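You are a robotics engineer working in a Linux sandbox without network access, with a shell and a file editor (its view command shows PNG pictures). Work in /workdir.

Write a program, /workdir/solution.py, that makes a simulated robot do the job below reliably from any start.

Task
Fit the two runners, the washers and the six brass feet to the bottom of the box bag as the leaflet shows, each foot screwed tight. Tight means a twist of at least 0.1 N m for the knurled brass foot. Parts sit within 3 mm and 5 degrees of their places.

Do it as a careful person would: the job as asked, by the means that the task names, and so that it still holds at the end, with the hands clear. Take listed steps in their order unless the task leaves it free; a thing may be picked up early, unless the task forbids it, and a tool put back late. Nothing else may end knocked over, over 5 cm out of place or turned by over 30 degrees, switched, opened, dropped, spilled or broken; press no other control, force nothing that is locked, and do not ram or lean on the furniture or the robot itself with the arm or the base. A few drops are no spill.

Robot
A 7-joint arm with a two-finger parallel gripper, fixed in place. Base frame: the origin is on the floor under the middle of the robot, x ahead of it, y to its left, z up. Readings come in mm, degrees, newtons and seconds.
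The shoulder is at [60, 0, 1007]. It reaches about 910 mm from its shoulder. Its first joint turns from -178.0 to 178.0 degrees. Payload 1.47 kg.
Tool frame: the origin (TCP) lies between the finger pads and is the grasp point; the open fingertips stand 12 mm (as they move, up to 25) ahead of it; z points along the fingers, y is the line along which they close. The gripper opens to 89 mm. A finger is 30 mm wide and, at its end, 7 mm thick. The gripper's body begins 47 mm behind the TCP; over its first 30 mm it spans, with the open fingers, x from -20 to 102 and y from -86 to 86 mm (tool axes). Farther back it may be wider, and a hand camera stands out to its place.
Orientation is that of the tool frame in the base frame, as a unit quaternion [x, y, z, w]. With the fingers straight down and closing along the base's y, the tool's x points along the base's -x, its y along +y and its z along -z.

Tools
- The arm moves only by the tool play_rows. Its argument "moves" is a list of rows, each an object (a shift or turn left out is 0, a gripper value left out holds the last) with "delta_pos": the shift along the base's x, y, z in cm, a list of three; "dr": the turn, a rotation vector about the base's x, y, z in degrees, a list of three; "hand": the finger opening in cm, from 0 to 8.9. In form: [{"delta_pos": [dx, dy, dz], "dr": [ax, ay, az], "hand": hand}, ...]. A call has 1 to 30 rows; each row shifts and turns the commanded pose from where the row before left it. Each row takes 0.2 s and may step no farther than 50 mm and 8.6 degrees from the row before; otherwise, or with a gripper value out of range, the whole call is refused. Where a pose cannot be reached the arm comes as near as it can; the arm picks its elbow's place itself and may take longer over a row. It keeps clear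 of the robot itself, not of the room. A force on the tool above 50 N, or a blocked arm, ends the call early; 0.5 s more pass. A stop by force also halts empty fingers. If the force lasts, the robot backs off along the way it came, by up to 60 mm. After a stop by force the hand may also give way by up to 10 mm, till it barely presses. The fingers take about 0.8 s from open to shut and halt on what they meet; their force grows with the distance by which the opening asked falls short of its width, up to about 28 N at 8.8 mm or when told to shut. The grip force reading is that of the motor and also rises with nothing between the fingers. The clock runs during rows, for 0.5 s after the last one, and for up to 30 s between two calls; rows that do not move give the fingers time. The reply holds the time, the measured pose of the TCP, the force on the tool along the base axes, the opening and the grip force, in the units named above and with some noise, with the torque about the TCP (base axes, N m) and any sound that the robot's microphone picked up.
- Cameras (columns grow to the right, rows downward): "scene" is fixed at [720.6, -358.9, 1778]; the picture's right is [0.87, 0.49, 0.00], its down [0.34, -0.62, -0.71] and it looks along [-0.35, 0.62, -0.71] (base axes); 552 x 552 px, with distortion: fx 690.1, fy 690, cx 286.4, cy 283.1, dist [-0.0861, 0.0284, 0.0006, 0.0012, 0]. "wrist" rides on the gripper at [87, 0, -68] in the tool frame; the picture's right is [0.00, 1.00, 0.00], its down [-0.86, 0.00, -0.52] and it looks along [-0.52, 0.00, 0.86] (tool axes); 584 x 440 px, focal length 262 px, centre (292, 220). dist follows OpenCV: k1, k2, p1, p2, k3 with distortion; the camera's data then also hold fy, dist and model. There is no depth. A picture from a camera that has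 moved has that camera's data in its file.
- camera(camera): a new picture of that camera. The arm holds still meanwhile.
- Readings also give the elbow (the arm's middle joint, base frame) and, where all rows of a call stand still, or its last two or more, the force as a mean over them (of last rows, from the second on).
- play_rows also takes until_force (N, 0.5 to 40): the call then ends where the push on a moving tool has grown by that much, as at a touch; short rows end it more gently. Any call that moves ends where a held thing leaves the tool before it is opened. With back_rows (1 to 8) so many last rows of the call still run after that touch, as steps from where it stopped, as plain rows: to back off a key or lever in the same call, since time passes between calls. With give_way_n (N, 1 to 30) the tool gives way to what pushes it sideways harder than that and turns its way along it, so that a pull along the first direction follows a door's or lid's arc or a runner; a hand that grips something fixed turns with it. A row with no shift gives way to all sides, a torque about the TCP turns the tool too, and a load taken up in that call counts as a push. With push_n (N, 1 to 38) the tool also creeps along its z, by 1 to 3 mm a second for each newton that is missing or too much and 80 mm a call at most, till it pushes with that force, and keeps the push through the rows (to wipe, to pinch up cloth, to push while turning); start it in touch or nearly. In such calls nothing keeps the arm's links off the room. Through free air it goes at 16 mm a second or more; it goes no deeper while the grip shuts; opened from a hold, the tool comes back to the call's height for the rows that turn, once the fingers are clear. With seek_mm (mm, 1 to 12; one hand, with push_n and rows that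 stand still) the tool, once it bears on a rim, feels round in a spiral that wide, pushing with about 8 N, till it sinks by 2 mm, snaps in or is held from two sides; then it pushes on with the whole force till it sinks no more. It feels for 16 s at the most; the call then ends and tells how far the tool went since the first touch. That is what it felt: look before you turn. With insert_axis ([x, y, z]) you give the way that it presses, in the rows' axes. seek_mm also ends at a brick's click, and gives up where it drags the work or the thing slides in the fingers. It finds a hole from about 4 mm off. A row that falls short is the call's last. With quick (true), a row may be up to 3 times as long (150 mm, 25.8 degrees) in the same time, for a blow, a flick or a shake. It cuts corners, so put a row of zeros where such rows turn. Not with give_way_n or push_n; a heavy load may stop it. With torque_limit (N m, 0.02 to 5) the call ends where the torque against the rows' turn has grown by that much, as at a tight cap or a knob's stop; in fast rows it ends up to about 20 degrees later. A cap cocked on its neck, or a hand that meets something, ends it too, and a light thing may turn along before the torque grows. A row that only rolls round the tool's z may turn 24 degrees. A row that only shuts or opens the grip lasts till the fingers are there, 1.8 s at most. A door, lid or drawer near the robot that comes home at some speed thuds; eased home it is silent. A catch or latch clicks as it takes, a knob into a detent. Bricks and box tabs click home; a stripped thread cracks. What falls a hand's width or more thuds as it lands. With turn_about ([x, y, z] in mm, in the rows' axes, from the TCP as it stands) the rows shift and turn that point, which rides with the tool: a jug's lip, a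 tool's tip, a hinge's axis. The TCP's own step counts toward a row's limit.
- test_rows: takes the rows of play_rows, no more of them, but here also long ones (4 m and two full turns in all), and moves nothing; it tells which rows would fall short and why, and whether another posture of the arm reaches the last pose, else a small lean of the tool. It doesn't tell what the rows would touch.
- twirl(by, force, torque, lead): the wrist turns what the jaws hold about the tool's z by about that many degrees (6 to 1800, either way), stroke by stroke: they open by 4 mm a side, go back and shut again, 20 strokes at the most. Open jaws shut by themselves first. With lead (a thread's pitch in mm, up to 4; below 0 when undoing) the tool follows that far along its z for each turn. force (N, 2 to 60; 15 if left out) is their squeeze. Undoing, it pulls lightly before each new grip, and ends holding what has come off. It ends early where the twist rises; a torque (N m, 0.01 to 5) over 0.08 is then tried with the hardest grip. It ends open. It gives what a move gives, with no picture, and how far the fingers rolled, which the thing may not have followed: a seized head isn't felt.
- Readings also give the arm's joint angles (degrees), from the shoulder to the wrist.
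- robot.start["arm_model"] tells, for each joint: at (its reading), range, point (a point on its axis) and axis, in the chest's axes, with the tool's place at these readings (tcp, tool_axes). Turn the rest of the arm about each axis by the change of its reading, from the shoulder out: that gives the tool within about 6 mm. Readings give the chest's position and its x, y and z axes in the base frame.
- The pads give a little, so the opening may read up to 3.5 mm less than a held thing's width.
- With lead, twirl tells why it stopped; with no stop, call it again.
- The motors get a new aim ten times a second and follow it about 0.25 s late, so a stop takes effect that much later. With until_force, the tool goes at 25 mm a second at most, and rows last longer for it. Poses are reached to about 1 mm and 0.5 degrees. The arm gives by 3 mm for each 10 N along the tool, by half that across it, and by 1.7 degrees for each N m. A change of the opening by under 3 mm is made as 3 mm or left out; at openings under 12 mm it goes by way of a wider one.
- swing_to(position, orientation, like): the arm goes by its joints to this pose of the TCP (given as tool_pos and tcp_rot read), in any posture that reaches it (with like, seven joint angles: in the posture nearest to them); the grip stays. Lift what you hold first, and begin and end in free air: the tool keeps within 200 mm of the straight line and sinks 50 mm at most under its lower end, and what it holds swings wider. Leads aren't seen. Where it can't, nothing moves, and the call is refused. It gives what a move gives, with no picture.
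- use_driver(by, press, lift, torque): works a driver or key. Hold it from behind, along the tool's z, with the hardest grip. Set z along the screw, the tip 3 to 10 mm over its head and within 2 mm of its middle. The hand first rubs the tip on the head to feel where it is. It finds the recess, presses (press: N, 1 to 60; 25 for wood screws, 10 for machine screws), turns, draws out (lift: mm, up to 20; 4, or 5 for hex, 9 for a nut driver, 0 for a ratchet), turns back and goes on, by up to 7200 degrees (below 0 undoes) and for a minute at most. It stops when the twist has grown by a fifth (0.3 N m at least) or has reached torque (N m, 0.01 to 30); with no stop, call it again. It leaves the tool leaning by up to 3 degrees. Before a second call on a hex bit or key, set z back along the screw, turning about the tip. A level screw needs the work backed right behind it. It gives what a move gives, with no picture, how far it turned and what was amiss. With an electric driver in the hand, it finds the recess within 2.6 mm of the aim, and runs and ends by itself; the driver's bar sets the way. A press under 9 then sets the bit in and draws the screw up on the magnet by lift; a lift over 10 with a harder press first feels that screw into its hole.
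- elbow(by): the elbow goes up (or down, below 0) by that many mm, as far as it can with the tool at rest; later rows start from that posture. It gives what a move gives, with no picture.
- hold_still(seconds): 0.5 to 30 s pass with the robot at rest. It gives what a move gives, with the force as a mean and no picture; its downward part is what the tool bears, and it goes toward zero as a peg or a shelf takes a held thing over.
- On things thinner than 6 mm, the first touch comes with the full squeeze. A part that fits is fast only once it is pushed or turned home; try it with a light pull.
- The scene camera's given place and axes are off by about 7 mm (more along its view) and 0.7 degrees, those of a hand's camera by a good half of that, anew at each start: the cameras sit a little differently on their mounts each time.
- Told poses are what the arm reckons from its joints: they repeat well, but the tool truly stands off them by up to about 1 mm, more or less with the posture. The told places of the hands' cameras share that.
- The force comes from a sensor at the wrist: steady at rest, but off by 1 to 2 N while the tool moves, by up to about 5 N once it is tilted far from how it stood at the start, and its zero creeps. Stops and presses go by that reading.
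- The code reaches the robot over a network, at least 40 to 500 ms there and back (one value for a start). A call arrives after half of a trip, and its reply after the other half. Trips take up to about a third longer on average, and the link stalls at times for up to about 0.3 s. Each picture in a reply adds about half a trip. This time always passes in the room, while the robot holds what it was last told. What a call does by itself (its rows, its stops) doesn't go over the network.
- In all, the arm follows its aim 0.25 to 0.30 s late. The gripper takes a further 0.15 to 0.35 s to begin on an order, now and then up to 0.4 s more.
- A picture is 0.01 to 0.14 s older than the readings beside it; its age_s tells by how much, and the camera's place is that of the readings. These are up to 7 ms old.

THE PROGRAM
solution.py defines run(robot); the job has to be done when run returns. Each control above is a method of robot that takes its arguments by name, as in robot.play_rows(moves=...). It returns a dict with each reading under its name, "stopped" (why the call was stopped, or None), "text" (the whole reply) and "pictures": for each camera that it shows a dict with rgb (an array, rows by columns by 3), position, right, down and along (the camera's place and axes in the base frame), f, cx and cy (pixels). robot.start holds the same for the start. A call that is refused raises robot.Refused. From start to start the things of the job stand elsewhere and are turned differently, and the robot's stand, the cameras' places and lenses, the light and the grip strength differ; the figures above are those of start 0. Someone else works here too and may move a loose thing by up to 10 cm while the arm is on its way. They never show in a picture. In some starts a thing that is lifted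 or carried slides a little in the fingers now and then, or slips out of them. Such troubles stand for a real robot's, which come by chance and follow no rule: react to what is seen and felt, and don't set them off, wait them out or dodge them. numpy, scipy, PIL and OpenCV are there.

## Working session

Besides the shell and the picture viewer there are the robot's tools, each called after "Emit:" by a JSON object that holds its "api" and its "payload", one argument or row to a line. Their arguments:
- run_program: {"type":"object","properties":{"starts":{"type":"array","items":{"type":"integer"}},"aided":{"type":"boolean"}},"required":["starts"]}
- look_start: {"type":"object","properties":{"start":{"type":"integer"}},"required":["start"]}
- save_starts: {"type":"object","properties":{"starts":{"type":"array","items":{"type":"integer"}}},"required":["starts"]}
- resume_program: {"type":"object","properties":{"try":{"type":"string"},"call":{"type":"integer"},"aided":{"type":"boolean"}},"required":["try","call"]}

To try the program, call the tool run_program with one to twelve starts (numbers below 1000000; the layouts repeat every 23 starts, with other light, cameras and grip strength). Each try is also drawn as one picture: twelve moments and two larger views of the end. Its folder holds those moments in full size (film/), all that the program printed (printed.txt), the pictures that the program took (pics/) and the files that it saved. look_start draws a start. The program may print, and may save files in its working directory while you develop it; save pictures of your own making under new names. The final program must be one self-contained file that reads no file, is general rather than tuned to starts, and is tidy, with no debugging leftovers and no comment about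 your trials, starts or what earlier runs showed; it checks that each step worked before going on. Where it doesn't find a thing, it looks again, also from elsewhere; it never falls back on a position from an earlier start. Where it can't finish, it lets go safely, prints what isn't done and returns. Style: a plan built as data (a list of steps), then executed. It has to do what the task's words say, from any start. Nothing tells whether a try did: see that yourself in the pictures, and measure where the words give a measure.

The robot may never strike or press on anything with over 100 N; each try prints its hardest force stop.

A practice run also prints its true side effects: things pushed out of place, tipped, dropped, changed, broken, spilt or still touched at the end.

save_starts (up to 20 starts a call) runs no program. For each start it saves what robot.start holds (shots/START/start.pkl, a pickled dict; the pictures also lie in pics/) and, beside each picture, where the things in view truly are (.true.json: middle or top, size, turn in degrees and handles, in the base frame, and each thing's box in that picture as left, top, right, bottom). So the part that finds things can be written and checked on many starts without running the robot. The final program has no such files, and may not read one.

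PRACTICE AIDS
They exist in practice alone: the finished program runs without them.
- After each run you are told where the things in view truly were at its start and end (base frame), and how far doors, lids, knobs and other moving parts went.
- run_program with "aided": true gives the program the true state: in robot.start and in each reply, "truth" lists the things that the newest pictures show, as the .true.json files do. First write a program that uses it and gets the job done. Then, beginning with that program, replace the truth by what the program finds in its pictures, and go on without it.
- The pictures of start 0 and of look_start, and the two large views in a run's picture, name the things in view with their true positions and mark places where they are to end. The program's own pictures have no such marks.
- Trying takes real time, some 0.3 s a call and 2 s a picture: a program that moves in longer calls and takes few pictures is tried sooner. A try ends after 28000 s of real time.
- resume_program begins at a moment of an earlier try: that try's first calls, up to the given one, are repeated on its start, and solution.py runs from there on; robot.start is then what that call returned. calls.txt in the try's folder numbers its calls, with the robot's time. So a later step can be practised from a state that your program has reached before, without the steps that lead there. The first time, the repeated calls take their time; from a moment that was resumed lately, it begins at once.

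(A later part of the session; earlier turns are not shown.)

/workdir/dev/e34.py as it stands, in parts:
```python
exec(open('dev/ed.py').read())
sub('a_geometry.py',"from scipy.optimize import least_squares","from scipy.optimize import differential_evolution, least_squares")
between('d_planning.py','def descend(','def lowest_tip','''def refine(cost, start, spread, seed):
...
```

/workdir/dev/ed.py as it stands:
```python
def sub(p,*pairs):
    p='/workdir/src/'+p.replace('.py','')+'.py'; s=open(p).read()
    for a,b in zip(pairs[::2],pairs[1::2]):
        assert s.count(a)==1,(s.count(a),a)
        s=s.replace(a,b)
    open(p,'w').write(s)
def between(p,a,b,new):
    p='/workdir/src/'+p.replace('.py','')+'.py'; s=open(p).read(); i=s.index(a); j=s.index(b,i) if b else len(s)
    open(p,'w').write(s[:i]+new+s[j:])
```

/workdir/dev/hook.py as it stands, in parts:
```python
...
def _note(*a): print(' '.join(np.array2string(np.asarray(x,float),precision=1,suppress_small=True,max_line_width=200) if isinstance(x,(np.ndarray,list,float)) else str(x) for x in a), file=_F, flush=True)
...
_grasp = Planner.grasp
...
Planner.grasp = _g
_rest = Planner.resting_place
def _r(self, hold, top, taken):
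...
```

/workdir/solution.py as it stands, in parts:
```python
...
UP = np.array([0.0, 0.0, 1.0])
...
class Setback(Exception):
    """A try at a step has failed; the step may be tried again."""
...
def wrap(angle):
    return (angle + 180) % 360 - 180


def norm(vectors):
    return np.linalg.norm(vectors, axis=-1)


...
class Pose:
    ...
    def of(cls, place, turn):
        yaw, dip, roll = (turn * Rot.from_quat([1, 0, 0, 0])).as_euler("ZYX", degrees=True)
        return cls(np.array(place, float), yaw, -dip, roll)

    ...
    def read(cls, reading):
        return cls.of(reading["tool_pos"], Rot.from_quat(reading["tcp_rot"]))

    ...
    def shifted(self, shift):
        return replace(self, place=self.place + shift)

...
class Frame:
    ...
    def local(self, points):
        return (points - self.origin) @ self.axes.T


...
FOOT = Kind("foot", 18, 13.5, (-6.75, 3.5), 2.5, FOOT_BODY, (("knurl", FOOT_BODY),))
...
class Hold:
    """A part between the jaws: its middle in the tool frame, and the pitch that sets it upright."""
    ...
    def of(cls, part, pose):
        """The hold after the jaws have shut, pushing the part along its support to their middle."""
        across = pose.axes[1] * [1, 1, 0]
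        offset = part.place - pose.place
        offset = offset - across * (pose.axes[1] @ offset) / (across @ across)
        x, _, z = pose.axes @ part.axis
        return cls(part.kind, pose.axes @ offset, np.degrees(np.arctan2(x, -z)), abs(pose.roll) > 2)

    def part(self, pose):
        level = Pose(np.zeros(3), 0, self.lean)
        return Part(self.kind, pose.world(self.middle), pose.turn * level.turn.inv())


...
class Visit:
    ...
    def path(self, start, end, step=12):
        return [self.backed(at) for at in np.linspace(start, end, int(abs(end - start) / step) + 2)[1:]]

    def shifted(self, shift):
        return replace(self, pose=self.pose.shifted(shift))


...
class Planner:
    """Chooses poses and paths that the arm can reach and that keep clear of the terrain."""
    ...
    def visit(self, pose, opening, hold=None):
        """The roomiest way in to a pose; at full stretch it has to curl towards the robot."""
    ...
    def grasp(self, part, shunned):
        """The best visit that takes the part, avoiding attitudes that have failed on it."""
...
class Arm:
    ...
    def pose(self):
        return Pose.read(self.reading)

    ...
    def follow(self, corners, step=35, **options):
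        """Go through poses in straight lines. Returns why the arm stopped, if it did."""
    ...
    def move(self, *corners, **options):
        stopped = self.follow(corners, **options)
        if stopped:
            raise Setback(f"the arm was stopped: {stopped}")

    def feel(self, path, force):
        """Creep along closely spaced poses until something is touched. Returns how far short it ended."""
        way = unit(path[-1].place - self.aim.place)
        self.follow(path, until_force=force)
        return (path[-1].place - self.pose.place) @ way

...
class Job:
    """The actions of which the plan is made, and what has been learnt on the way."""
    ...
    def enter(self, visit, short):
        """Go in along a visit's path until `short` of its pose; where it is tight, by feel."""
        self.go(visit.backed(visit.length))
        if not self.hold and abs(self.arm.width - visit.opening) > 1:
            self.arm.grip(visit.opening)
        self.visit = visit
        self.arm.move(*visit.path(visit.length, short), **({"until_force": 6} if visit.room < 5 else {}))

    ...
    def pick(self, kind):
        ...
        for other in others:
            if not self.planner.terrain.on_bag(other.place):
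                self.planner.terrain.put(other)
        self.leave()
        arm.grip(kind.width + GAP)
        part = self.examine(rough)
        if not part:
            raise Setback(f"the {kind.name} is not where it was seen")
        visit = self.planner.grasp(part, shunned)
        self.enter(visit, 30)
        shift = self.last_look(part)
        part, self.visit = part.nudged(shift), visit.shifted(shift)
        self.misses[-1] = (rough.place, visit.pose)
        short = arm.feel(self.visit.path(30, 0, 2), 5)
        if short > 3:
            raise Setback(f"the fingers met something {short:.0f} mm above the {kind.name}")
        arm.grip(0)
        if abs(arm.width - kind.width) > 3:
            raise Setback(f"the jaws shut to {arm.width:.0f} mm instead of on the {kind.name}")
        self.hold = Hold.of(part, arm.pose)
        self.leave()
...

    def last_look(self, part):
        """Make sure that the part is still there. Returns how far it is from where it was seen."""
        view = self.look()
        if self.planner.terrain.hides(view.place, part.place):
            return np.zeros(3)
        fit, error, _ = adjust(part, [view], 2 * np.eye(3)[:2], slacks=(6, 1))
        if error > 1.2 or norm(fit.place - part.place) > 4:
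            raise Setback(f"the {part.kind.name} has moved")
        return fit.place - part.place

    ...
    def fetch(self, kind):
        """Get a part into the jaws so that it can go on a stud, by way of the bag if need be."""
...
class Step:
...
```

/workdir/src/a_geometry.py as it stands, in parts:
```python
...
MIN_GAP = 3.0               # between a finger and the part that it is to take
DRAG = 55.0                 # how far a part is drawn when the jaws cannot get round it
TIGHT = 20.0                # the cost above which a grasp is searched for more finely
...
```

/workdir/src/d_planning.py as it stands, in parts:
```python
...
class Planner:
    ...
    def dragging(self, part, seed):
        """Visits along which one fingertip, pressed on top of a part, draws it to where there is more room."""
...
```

```bash
cd /workdir; python3 - <<'E'
exec(open('dev/ed.py').read())
sub('a_geometry','DRAG = 55.0','DRAG = 70.0')
sub('f_job','''        visit = self.planner.grasp(part, shunned)
''','''        visit = self.planner.grasp(part, shunned)
        if not visit:
            self.drag(part)
            raise Setback(f"the {kind.name} lay in too tight a place and had to be drawn out")
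''')
sub('f_job','''    def last_look(self, part):''','''    def drag(self, part):
        """Press one fingertip on a part and draw it to where the jaws can get round it."""
        start, *onward = self.planner.dragging(part, len(self.misses))
        self.enter(start, 15)
        if not 0 < self.arm.feel(start.path(15, -5, 1), 3) < 10:
            raise Setback(f"the fingertip does not meet the top of the {part.kind.name}")
        press = UP * ((self.arm.aim.place - start.pose.place)[2] - 0.5)
        self.visit = onward[-1]
        self.arm.move(*(visit.pose.shifted(press) for visit in onward), step=4, until_force=12)

    def last_look(self, part):''')
E
cat > dev/onlyfoot.py <<'E'

def _only(job):
    _ch = Job.choose
    def ch(self, kind):
        _ch(self, kind)
        return min([p for p in self.stock if p.kind is kind], key=lambda p: norm(self.frame.local(p.place)[:2] - (115, 40)))
    job.choose = lambda kind: ch(job, kind)
    job.fetch(FOOT)
def make_plan():
    return [Step("find the bag and the parts", Job.get_bearings), Step("fetch", _only)]
E
./build.sh; cat dev/onlyfoot.py >> solution.py; cat build.sh
```

```text
#!/bin/sh
cat src/[a-z]_*.py > solution.py
[ "$1" = final ] || cat dev/hook.py >> solution.py
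python3 -m py_compile solution.py
```

Emit:
{"api": "run_program", "payload": {
  "starts": [5,28],
  "aided": true
}}

```text
start 5: the program crashed; ended at 58 s after 38 calls; force stops 0; side effects: none; picture: runs/033_start5/film.png
truly, at the start (base frame, mm): tan leather runner middle [263.0, 406.0, 759.0], turned -49.0 degrees; tan leather runner middle [306.0, 442.0, 759.0], turned -49.0 degrees; black washer middle [178.0, 603.0, 758.0], turned -39.0 degrees; black washer middle [216.0, 649.0, 758.0], turned -39.0 degrees; black washer middle [254.0, 696.0, 758.0], turned -39.0 degrees; black washer middle [456.0, 359.0, 758.0], turned -41.0 degrees; black washer middle [495.0, 404.0, 758.0], turned -41.0 degrees; black washer middle [535.0, 449.0, 758.0], turned -41.0 degrees; knurled brass foot middle [112.0, 531.0, 747.0], turned 144.0 degrees; knurled brass foot middle [151.0, 751.0, 747.0], turned 41.0 degrees; knurled brass foot middle [376.0, 313.0, 747.0], turned 123.0 degrees; knurled brass foot middle [597.0, 523.0, 747.0], turned 31.0 degrees; knurled brass foot middle [479.0, 254.0, 747.0], turned 130.0 degrees; upturned box bag middle [372.0, 549.0, 816.0], turned -45.0 degrees; runner rest middle [284.0, 424.0, 747.0], turned -49.0 degrees; fittings board middle [515.0, 386.0, 751.0], turned -41.0 degrees
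truly, at the end (base frame, mm): tan leather runner middle [263.0, 406.0, 759.0], turned -49.0 degrees; tan leather runner middle [306.0, 442.0, 759.0], turned -49.0 degrees; black washer middle [178.0, 603.0, 758.0], turned -39.0 degrees; black washer middle [216.0, 649.0, 758.0], turned -39.0 degrees; black washer middle [254.0, 696.0, 758.0], turned -39.0 degrees; black washer middle [456.0, 359.0, 758.0], turned -41.0 degrees; black washer middle [495.0, 404.0, 758.0], turned -41.0 degrees; black washer middle [535.0, 449.0, 758.0], turned -41.0 degrees; knurled brass foot middle [394.0, 684.0, 747.0], turned 45.0 degrees; knurled brass foot middle [112.0, 531.0, 747.0], turned 144.0 degrees; knurled brass foot middle [151.0, 751.0, 747.0], turned 41.0 degrees; knurled brass foot middle [376.0, 313.0, 747.0], turned 123.0 degrees; knurled brass foot middle [597.0, 523.0, 747.0], turned 31.0 degrees; knurled brass foot middle [479.0, 254.0, 747.0], turned 130.0 degrees; upturned box bag middle [372.0, 549.0, 816.0], turned -45.0 degrees; runner rest middle [284.0, 424.0, 747.0], turned -49.0 degrees
Traceback (most recent call last):
  File "solution.py", line 1802, in run
    try: _run(robot)
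         ~~~~^^^^^^^
  File "solution.py", line 1730, in run
    while plan and attempt(job, plan[0]):
                   ~~~~~~~^^^^^^^^^^^^^^
  File "solution.py", line 1794, in attempt
    return _attempt(job, step)
  File "solution.py", line 1721, in attempt
    step.action(job, *step.arguments)
    ~~~~~~~~~~~^^^^^^^^^^^^^^^^^^^^^^
  File "solution.py", line 1814, in _only
    job.fetch(FOOT)
    ~~~~~~~~~^^^^^^
  File "solution.py", line 1641, in fetch
    self.pick(kind)
    ~~~~~~~~~^^^^^^
  File "solution.py", line 1481, in pick
    visit = self.planner.grasp(part, shunned)
  File "solution.py", line 1771, in _g
    v = _grasp(self, part, sh); h = Hold.of(part, v.pose)
                                                  ^^^^^^
AttributeError: 'NoneType' object has no attribute 'pose'

start 28: the program crashed; ended at 71 s after 37 calls; force stops 0; side effects: none; picture: runs/033_start28/film.png
truly, at the start (base frame, mm): tan leather runner middle [263.0, 406.0, 759.0], turned -49.0 degrees; tan leather runner middle [306.0, 442.0, 759.0], turned -49.0 degrees; black washer middle [178.0, 603.0, 758.0], turned -39.0 degrees; black washer middle [216.0, 649.0, 758.0], turned -39.0 degrees; black washer middle [254.0, 696.0, 758.0], turned -39.0 degrees; black washer middle [456.0, 359.0, 758.0], turned -41.0 degrees; black washer middle [495.0, 404.0, 758.0], turned -41.0 degrees; black washer middle [535.0, 449.0, 758.0], turned -41.0 degrees; knurled brass foot middle [112.0, 531.0, 747.0], turned 144.0 degrees; knurled brass foot middle [151.0, 751.0, 747.0], turned 41.0 degrees; knurled brass foot middle [376.0, 313.0, 747.0], turned 123.0 degrees; knurled brass foot middle [597.0, 523.0, 747.0], turned 31.0 degrees; knurled brass foot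 middle [479.0, 254.0, 747.0], turned 130.0 degrees
truly, at the end (base frame, mm): tan leather runner middle [263.0, 406.0, 759.0], turned -49.0 degrees; tan leather runner middle [306.0, 442.0, 759.0], turned -49.0 degrees; black washer middle [178.0, 603.0, 758.0], turned -39.0 degrees; black washer middle [216.0, 649.0, 758.0], turned -39.0 degrees; black washer middle [254.0, 696.0, 758.0], turned -39.0 degrees; black washer middle [456.0, 359.0, 758.0], turned -41.0 degrees; black washer middle [495.0, 404.0, 758.0], turned -41.0 degrees; black washer middle [535.0, 449.0, 758.0], turned -41.0 degrees; knurled brass foot middle [394.0, 684.0, 747.0], turned 45.0 degrees; knurled brass foot middle [112.0, 531.0, 747.0], turned 144.0 degrees; knurled brass foot middle [151.0, 751.0, 747.0], turned 41.0 degrees; knurled brass foot middle [376.0, 313.0, 747.0], turned 123.0 degrees; knurled brass foot middle [597.0, 523.0, 747.0], turned 31.0 degrees; knurled brass foot middle [479.0, 254.0, 747.0], turned 130.0 degrees; upturned box bag middle [372.0, 549.0, 816.0], turned -45.0 degrees; runner rest middle [284.0, 424.0, 747.0], turned -49.0 degrees
Traceback (most recent call last):
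  File "solution.py", line 1802, in run
    try: _run(robot)
         ~~~~^^^^^^^
  File "solution.py", line 1730, in run
    while plan and attempt(job, plan[0]):
                   ~~~~~~~^^^^^^^^^^^^^^
  File "solution.py", line 1794, in attempt
    return _attempt(job, step)
  File "solution.py", line 1721, in attempt
    step.action(job, *step.arguments)
    ~~~~~~~~~~~^^^^^^^^^^^^^^^^^^^^^^
  File "solution.py", line 1814, in _only
    job.fetch(FOOT)
    ~~~~~~~~~^^^^^^
  File "solution.py", line 1641, in fetch
    self.pick(kind)
    ~~~~~~~~~^^^^^^
  File "solution.py", line 1481, in pick
    visit = self.planner.grasp(part, shunned)
  File "solution.py", line 1771, in _g
    v = _grasp(self, part, sh); h = Hold.of(part, v.pose)
                                                  ^^^^^^
AttributeError: 'NoneType' object has no attribute 'pose'
```

```bash
cd /workdir; python3 - <<'E'
s=open('dev/hook.py').read()
s=s.replace("    v = _grasp(self, part, sh); h = Hold.of(part, v.pose)\n","    v = _grasp(self, part, sh)\n    if not v: _note('    nograsp', self.frame.local(part.place)); return v\n    h = Hold.of(part, v.pose)\n")
s=s.replace("_rest = Planner.resting_place","""_dragging = Planner.dragging
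def _d(self, part, seed):
    vs = _dragging(self, part, seed)
    for v in vs: _note('    drag', self.frame.local(v.pose.place), f'yaw {wrap(v.pose.yaw-self.frame.yaw):.0f} p {v.pose.pitch:.0f} r {v.pose.roll:.0f} o {v.opening:.0f} room {v.room:.0f}')
    return vs
Planner.dragging = _d
_rest = Planner.resting_place""")
open('dev/hook.py','w').write(s)
E
./build.sh; cat dev/onlyfoot.py >> solution.py
```

```text
(no output)
```

Emit:
{"api": "run_program", "payload": {
  "starts": [5],
  "aided": true
}}

```text
start 5: the program ran to its end; ended at 438 s after 168 calls; force stops 0; side effects: none; picture: runs/034_start5/film.png
truly, at the start (base frame, mm): tan leather runner middle [263.0, 406.0, 759.0], turned -49.0 degrees; tan leather runner middle [306.0, 442.0, 759.0], turned -49.0 degrees; black washer middle [178.0, 603.0, 758.0], turned -39.0 degrees; black washer middle [216.0, 649.0, 758.0], turned -39.0 degrees; black washer middle [254.0, 696.0, 758.0], turned -39.0 degrees; black washer middle [456.0, 359.0, 758.0], turned -41.0 degrees; black washer middle [495.0, 404.0, 758.0], turned -41.0 degrees; black washer middle [535.0, 449.0, 758.0], turned -41.0 degrees; knurled brass foot middle [112.0, 531.0, 747.0], turned 144.0 degrees; knurled brass foot middle [151.0, 751.0, 747.0], turned 41.0 degrees; knurled brass foot middle [376.0, 313.0, 747.0], turned 123.0 degrees; knurled brass foot middle [597.0, 523.0, 747.0], turned 31.0 degrees; knurled brass foot middle [479.0, 254.0, 747.0], turned 130.0 degrees; upturned box bag middle [372.0, 549.0, 816.0], turned -45.0 degrees; runner rest middle [284.0, 424.0, 747.0], turned -49.0 degrees; fittings board middle [515.0, 386.0, 751.0], turned -41.0 degrees
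truly, at the end (base frame, mm): tan leather runner middle [263.0, 406.0, 759.0], turned -49.0 degrees; tan leather runner middle [306.0, 442.0, 759.0], turned -49.0 degrees; black washer middle [178.0, 603.0, 758.0], turned -39.0 degrees; black washer middle [216.0, 649.0, 758.0], turned -39.0 degrees; black washer middle [254.0, 696.0, 758.0], turned -39.0 degrees; black washer middle [456.0, 359.0, 758.0], turned -41.0 degrees; black washer middle [495.0, 404.0, 758.0], turned -41.0 degrees; black washer middle [535.0, 449.0, 758.0], turned -41.0 degrees; knurled brass foot middle [344.0, 581.0, 870.0], turned 43.0 degrees; knurled brass foot middle [112.0, 531.0, 747.0], turned 144.0 degrees; knurled brass foot middle [151.0, 751.0, 747.0], turned 41.0 degrees; knurled brass foot middle [376.0, 313.0, 747.0], turned 123.0 degrees; knurled brass foot middle [597.0, 523.0, 747.0], turned 31.0 degrees; knurled brass foot middle [479.0, 254.0, 747.0], turned 130.0 degrees; runner rest middle [284.0, 424.0, 747.0], turned -49.0 degrees; upturned box bag middle [372.0, 549.0, 816.0], turned -45.0 degrees
fetch: the foot lay in too tight a place and had to be drawn out
fetch: the foot lay in too tight a place and had to be drawn out
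fetch: the foot lay in too tight a place and had to be drawn out
The job is done.
```

```bash
cd /workdir; cut -c1-190 runs/034_start5/trace.txt | tail -n +6 | grep -v elbow | head -70
```

```text
    map 35 [2, 6, 6] edge 328. top 863.1 [-1.7  3.6 -1.7  0.1  0.6  0. ]
# 35 fetch
    40 locate foot [394.6 683.9 746.7] shift [-0.2  0.2 -0. ] tilt 0 true-est [-0.4 -0.1  0.3] tilt 0
    nograsp [108.7  79.6 746.7]
    drag [141.4 102.1 788.4] yaw -34 p -6 r 30 o 86 room 4
    drag [149.1  67.9 788.5] yaw -34 p -5 r 30 o 86 room 6
    drag [156.5  33.7 788.9] yaw -34 p -5 r 30 o 86 room 4
  43 play_rows t102 [402.9 720.  802.7] F [0.5 0.8 0.2] g 85.7 J [54. 75. 17. 10. 53. 42.] None []
  44 play_rows t106 [400.8 724.1 788.1] F [0.3 0.6 0.8] g 85.7 J [55. 80. 17.  9. 55. 42.] stopped in row 19: the force on the tool changed by as much  []
  45 play_rows t111 [461.3 684.9 788.3] F [ 0.7  0.6 -0.2] g 85.7 J [49. 79. 18. 10. 56. 36.] None []
  !! 45 the foot lay in too tight a place and had to be drawn out
    map 67 [2, 6, 6] edge 328. top 863.1 [-1.7  3.6 -1.7  0.1  0.6  0. ]
    73 locate foot [394.9 683.4 746.5] shift [-0.2  0.   0.2] tilt 0 true-est [0.2 0.6 0.3] tilt 0
    nograsp [108.6  78.9 746.7]
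    drag [141.5  99.9 788. ] yaw -36 p -5 r 28 o 84 room 4
    drag [149.3  65.8 788. ] yaw -36 p -5 r 29 o 84 room 5
    drag [156.8  31.6 788.4] yaw -36 p -5 r 29 o 84 room 4
  76 play_rows t196 [402.4 721.3 803.1] F [ 0.8  0.9 -0.1] g 83.5 J [57. 75.  8. 18. 54. 42.] None []
  77 play_rows t201 [402.4 721.3 787.2] F [0.6 0.5 1.4] g 84. J [57. 77.  8. 18. 54. 42.] stopped in row 20: the force on the tool changed by as much  []
  78 play_rows t206 [462.8 684.7 786.9] F [0.7 0.7 0. ] g 83.5 J [51. 80. 10. 17. 58. 36.] None []
  !! 78 the foot lay in too tight a place and had to be drawn out
    map 99 [2, 6, 6] edge 328. top 863.1 [-1.7  3.6 -1.7  0.1  0.6  0. ]
    106 locate foot [400.7 681.  746.7] shift [-0.4 -0.2  0.2] tilt 0 true-est [-0.3  0.2  0. ] tilt 0
    nograsp [110.6  73.1 747. ]
    drag [143.3  94.3 788.5] yaw -35 p -5 r 29 o 84 room 5
    drag [150.   59.9 788.4] yaw -35 p -5 r 29 o 84 room 7
    drag [156.5  25.5 788.6] yaw -35 p -5 r 29 o 84 room 6
  110 play_rows t295 [408.3 719.2 787.6] F [1.  0.5 1.1] g 83.3 J [55. 80. 16.  9. 56. 42.] stopped in row 22: the force on the tool changed by as much  []
  111 play_rows t300 [465.6 679.3 786.6] F [ 0.7  0.6 -0.3] g 83.3 J [48. 77. 17. 10. 56. 37.] None []
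  !! 111 the foot lay in too tight a place and had to be drawn out
    map 133 [2, 6, 6] edge 328. top 863.1 [-1.7  3.6 -1.7  0.1  0.6  0. ]
    139 locate foot [429.  663.9 747.1] shift [ 0.1 -0.2 -0.3] tilt 0 true-est [-0.1  0.3  0.2] tilt 0
    grasp [118.9  40.6 746.8] yaw 45 p 14 r 1 o 56 room -0 slack 1 [-11.4  -0.   20.2] lean 14
  142 play_rows t387 [444.2 670.  799.4] F [0.7 0.4 0. ] g 55.9 J [ 56.  77.  10.  -1.  66. -33.] None []
    143 last_look foot shift [-0.3  0.3  0. ] tilt 0.0 err 0.31 true-est [ 0.1 -0.   0.2] tilt 0
  144 play_rows t391 [444.  669.9 768.9] F [0.7 0.4 0.1] g 55.9 J [ 55.  79.  10.  -2.  63. -33.] None []
    rest [ -0.   42.5 869.9] yaw 30 p 14 o 30 room 12 tilt 0
  149 play_rows t404 [345.5 587.  892.3] F [0.4 0.3 0.3] g 18.5 J [ 56.  30.   9.  -2.  43. -11.] stopped in row 14: the force on the tool changed by as much  []
    156 locate foot [343.9 581.2 869.9] shift [ 0.8  2.9 -0.2] tilt 0 true-est [ 0.3 -0.1  0.3] tilt 0
    grasp [  2.9  44.2 869.7] yaw 15 p 0 r 0 o 30 room 12 slack 61 [ 0.   0.  20.7] lean 0
    159 last_look foot shift [-0.2  0.   0. ] tilt 0.0 err 0.26 true-est [ 0.5 -0.1  0.3] tilt 0
  160 play_rows t421 [344.3 585.  890.2] F [0.4 0.  0.3] g 30.5 J [58. 40.  9. -6. 68.  7.] None []
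# 162 withdraw the hand
    rest [ -0.   42.5 869.9] yaw 30 p -0 o 30 room 12 tilt 0
  165 play_rows t432 [344.1 582.  890. ] F [ 0.2 -0.1  0.7] g 18. J [56. 40. 12. -8. 68. -7.] stopped in row 14: the force on the tool changed by as much  []
```

```bash
cd /workdir; python3 - <<'E'
exec(open('dev/ed.py').read())
sub('f_job','''        press = UP * ((self.arm.aim.place - start.pose.place)[2] - 0.5)
        self.visit = onward[-1]
        self.arm.move(*(visit.pose.shifted(press) for visit in onward), step=4, until_force=12)
''','''        self.visit, height = onward[-1], UP * (self.arm.aim.place - start.pose.place)[2]
        self.arm.follow([self.arm.aim] * 5 + [visit.pose.shifted(height) for visit in onward], step=4,
                        push_n=5, insert_axis=[0, 0, -1])
''')
E
./build.sh; cat dev/onlyfoot.py >> solution.py
```

```text
(no output)
```

Emit:
{"api": "run_program", "payload": {
  "starts": [5,28],
  "aided": true
}}

```text
start 5: the program ran to its end; ended at 248 s after 101 calls; force stops 0; side effects: none; picture: runs/035_start5/film.png
truly, at the start (base frame, mm): tan leather runner middle [263.0, 406.0, 759.0], turned -49.0 degrees; tan leather runner middle [306.0, 442.0, 759.0], turned -49.0 degrees; black washer middle [178.0, 603.0, 758.0], turned -39.0 degrees; black washer middle [216.0, 649.0, 758.0], turned -39.0 degrees; black washer middle [254.0, 696.0, 758.0], turned -39.0 degrees; black washer middle [456.0, 359.0, 758.0], turned -41.0 degrees; black washer middle [495.0, 404.0, 758.0], turned -41.0 degrees; black washer middle [535.0, 449.0, 758.0], turned -41.0 degrees; knurled brass foot middle [112.0, 531.0, 747.0], turned 144.0 degrees; knurled brass foot middle [151.0, 751.0, 747.0], turned 41.0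 degrees; knurled brass foot middle [376.0, 313.0, 747.0], turned 123.0 degrees; knurled brass foot middle [597.0, 523.0, 747.0], turned 31.0 degrees; knurled brass foot middle [479.0, 254.0, 747.0], turned 130.0 degrees; upturned box bag middle [372.0, 549.0, 816.0], turned -45.0 degrees; runner rest middle [284.0, 424.0, 747.0], turned -49.0 degrees; fittings board middle [515.0, 386.0, 751.0], turned -41.0 degrees
truly, at the end (base frame, mm): tan leather runner middle [263.0, 406.0, 759.0], turned -49.0 degrees; tan leather runner middle [306.0, 442.0, 759.0], turned -49.0 degrees; black washer middle [178.0, 603.0, 758.0], turned -39.0 degrees; black washer middle [216.0, 649.0, 758.0], turned -39.0 degrees; black washer middle [254.0, 696.0, 758.0], turned -39.0 degrees; black washer middle [456.0, 359.0, 758.0], turned -41.0 degrees; black washer middle [495.0, 404.0, 758.0], turned -41.0 degrees; black washer middle [535.0, 449.0, 758.0], turned -41.0 degrees; knurled brass foot middle [344.0, 581.0, 870.0], turned 47.0 degrees; knurled brass foot middle [112.0, 531.0, 747.0], turned 144.0 degrees; knurled brass foot middle [151.0, 751.0, 747.0], turned 41.0 degrees; knurled brass foot middle [376.0, 313.0, 747.0], turned 123.0 degrees; knurled brass foot middle [597.0, 523.0, 747.0], turned 31.0 degrees; knurled brass foot middle [479.0, 254.0, 747.0], turned 130.0 degrees; runner rest middle [284.0, 424.0, 747.0], turned -49.0 degrees; upturned box bag middle [372.0, 549.0, 816.0], turned -45.0 degrees
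fetch: the foot lay in too tight a place and had to be drawn out
The job is done.

start 28: the program ran to its end; ended at 287 s after 102 calls; force stops 0; side effects: none; picture: runs/035_start28/film.png
truly, at the start (base frame, mm): tan leather runner middle [263.0, 406.0, 759.0], turned -49.0 degrees; tan leather runner middle [306.0, 442.0, 759.0], turned -49.0 degrees; black washer middle [178.0, 603.0, 758.0], turned -39.0 degrees; black washer middle [216.0, 649.0, 758.0], turned -39.0 degrees; black washer middle [254.0, 696.0, 758.0], turned -39.0 degrees; black washer middle [456.0, 359.0, 758.0], turned -41.0 degrees; black washer middle [495.0, 404.0, 758.0], turned -41.0 degrees; black washer middle [535.0, 449.0, 758.0], turned -41.0 degrees; knurled brass foot middle [112.0, 531.0, 747.0], turned 144.0 degrees; knurled brass foot middle [151.0, 751.0, 747.0], turned 41.0 degrees; knurled brass foot middle [376.0, 313.0, 747.0], turned 123.0 degrees; knurled brass foot middle [597.0, 523.0, 747.0], turned 31.0 degrees; knurled brass foot middle [479.0, 254.0, 747.0], turned 130.0 degrees
truly, at the end (base frame, mm): tan leather runner middle [263.0, 406.0, 759.0], turned -49.0 degrees; tan leather runner middle [306.0, 442.0, 759.0], turned -49.0 degrees; black washer middle [178.0, 603.0, 758.0], turned -39.0 degrees; black washer middle [216.0, 649.0, 758.0], turned -39.0 degrees; black washer middle [254.0, 696.0, 758.0], turned -39.0 degrees; black washer middle [456.0, 359.0, 758.0], turned -41.0 degrees; black washer middle [495.0, 404.0, 758.0], turned -41.0 degrees; black washer middle [535.0, 449.0, 758.0], turned -41.0 degrees; knurled brass foot middle [344.0, 581.0, 870.0], turned 127.0 degrees; knurled brass foot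 middle [112.0, 531.0, 747.0], turned 144.0 degrees; knurled brass foot middle [151.0, 751.0, 747.0], turned 41.0 degrees; knurled brass foot middle [376.0, 313.0, 747.0], turned 123.0 degrees; knurled brass foot middle [597.0, 523.0, 747.0], turned 31.0 degrees; knurled brass foot middle [479.0, 254.0, 747.0], turned 130.0 degrees; runner rest middle [284.0, 424.0, 747.0], turned -49.0 degrees; upturned box bag middle [372.0, 549.0, 816.0], turned -45.0 degrees
fetch: the foot lay in too tight a place and had to be drawn out
The job is done.
```

```bash
cd /workdir; for s in 5 28; do cut -c1-190 runs/035_start$s/trace.txt | tail -n +8 | grep -v elbow | head -32; done
```

```text
    map 34 [2, 7, 6] edge 328. top 863.3 [-1.4  3.5 -1.9  0.1  0.5  0. ]
# 34 fetch
    39 locate foot [394.5 683.9 747. ] shift [-0.1  0.2 -0.1] tilt 0 true-est [-0.4 -0.1  0.1] tilt 0
    nograsp [108.8  79.6 746.9]
    drag [141.5 100.2 788.3] yaw -35 p -5 r 29 o 83 room 4
    drag [149.1  66.  788.3] yaw -35 p -5 r 29 o 83 room 4
    drag [156.5  31.8 788.7] yaw -35 p -5 r 29 o 83 room 5
  42 play_rows t100 [403.9 718.8 802.5] F [ 0.6  0.8 -0.1] g 83.5 J [54. 75. 17.  8. 53. 44.] None []
  43 play_rows t105 [402.7 722.4 787.2] F [0.5 1.1 1.1] g 83.3 J [55. 80. 17.  8. 55. 44.] stopped in row 22: the force on the tool changed by as much  []
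  44 play_rows t111 [461.8 683.6 769.9] F [-1.7 -0.2  4.2] g 85.2 J [49. 82. 18.  8. 56. 38.] None []
  !! 44 the foot lay in too tight a place and had to be drawn out
    map 66 [2, 6, 6] edge 330. top 863.3 [-1.4  3.5 -1.9  0.1  0.5  0. ]
    71 locate foot [453.4 657.  747.1] shift [ 0.1 -0.3 -0.3] tilt 0 true-est [-0.5  0.4  0.2] tilt 0
    grasp [131.1  18.4 746.8] yaw 45 p 16 r -0 o 58 room 8 slack 2 [-11.2   0.   20.1] lean 16
    76 last_look foot shift [-0.3  0.2  0. ] tilt 0.0 err 0.22 true-est [-0.3  0.1  0.2] tilt 0
  77 play_rows t200 [466.3 662.4 768.5] F [0.5 0.3 0.5] g 57.1 J [ 52.  77.  14.  -5.  58. -34.] None []
    rest [  0.   42.5 870.1] yaw 30 p 16 o 30 room 12 tilt 0
  82 play_rows t213 [346.2 586.8 891.5] F [0.6 0.5 0.5] g 18. J [52. 30. 13. -5. 40. -9.] stopped in row 15: the force on the tool changed by as much  []
    89 locate foot [344.7 581.4 870.1] shift [-0.1 -0.3 -0.1] tilt 0 true-est [ 0.4 -0.  -0. ] tilt 0
    grasp [  0.7  42.1 870. ] yaw 15 p 0 r 0 o 30 room 12 slack 63 [ 0.   0.  20.7] lean 0
    92 last_look foot shift [0.1 0.1 0. ] tilt 0.0 err 0.27 true-est [ 0.3 -0.1 -0. ] tilt 0
  93 play_rows t231 [345.  581.6 890.3] F [0.4 0.1 0.2] g 30. J [55. 40. 13. -9. 68.  9.] None []
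# 95 withdraw the hand
    rest [  0.   42.5 870.1] yaw 30 p -0 o 30 room 12 tilt 0
  98 play_rows t242 [343.8 581.3 890.2] F [ 0.  -0.3  0.4] g 18. J [ 53.  40.  16. -11.  68.  -6.] stopped in row 15: the force on the tool changed by as much  []
    map 32 [2, 6, 6] edge 328. top 863.8 [-2.3  2.7  3.5  0.1  0.1  0.2]
# 32 fetch
    37 locate foot [394.9 683.9 747.9] shift [-0.2  0.4 -0.4] tilt 0 true-est [-0.7 -0.3 -0.6] tilt 0
    nograsp [108.9  79.6 747.6]
    drag [141.1 103.6 789.6] yaw -34 p -6 r 30 o 88 room 3
    drag [145.1 137.2 792.1] yaw -33 p -3 r 33 o 88 room 3
    drag [148.5 170.6 794.8] yaw -33 p -0 r 37 o 88 room 3
  40 play_rows t113 [401.8 720.8 804.2] F [-0.3  0.4 -0.3] g 87.5 J [57. 74.  7. 21. 54. 37.] None []
  41 play_rows t118 [399.7 724.8 788.2] F [-0.5 -0.1  1.3] g 87.5 J [57. 79.  7. 20. 56. 38.] stopped in row 22: the force on the tool changed by as much  []
  42 play_rows t124 [358.7 776.6 779.3] F [ 0.  -1.6  3.9] g 87.8 J [63. 85. 10. 19. 45. 39.] None []
  !! 42 the foot lay in too tight a place and had to be drawn out
    map 65 [2, 6, 6] edge 328. top 863.8 [-2.3  2.7  3.5  0.1  0.1  0.2]
    72 locate foot [355.2 747.6 747.3] shift [ 0.  -0.  -0.2] tilt 0 true-est [-0.2  0.4 -0.1] tilt 0
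    grasp [125.8 152.2 747.1] yaw -4 p 27 r -0 o 63 room 5 slack 1 [-11.2   0.   20.1] lean 27
    76 last_look foot shift [-0.5 -0.   0. ] tilt 0.0 err 0.60 true-est [ 0.3  0.4 -0.1] tilt 0
  77 play_rows t228 [345.1 760.4 770.9] F [-0.2 -0.4 -0.6] g 63.7 J [ 74.  78.  -7. -11.  46.  40.] None []
    rest [ -0.   42.5 870.6] yaw 60 p 27 o 30 room 12 tilt 0
  83 play_rows t245 [343.6 583.3 893.4] F [-0.3 -0.3  0. ] g 18. J [ 36.  29.  27.  12.  34. -56.] stopped in row 16: the force on the tool changed by as much  []
    90 locate foot [343.9 582.1 870.6] shift [0.4 0.2 0.4] tilt 0 true-est [-0.3 -0.3 -1. ] tilt 0
    grasp [  1.1  43.1 871. ] yaw 15 p 0 r 0 o 30 room 12 slack 62 [ 0.   0.  20.7] lean 0
    93 last_look foot shift [0.1 0.7 0. ] tilt 0.0 err 0.28 true-est [-0.4 -1.  -1. ] tilt 0
  94 play_rows t267 [344.8 582.8 891.4] F [ 0.  -0.3  0. ] g 29.9 J [ 53.  40.  16. -11.  68.  10.] None []
# 96 withdraw the hand
    rest [ -0.   42.5 870.6] yaw 30 p 0 o 30 room 12 tilt 0
  99 play_rows t280 [344.2 581.7 891.5] F [-0.2 -0.4  0.6] g 18.4 J [ 52.  40.  18. -13.  68.  -4.] stopped in row 14: the force on the tool changed by as much  []
```

```bash
cd /workdir; ./build.sh; cat dev/fast.py >> solution.py; cat dev/fast.py; cp -r src /tmp/src_036
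```

```text
# ---- fast mode: only start the thread
def _short(self):
    self.hold = None; self.arm.act("twirl", by=300, lead=THREAD_PITCH, torque=TORQUE)
Job.tighten = _short
_confirm = Job.confirm
Job.confirm = lambda self, seat: _confirm(self, seat.nudged(UP * 4) if seat.kind is FOOT else seat)
```

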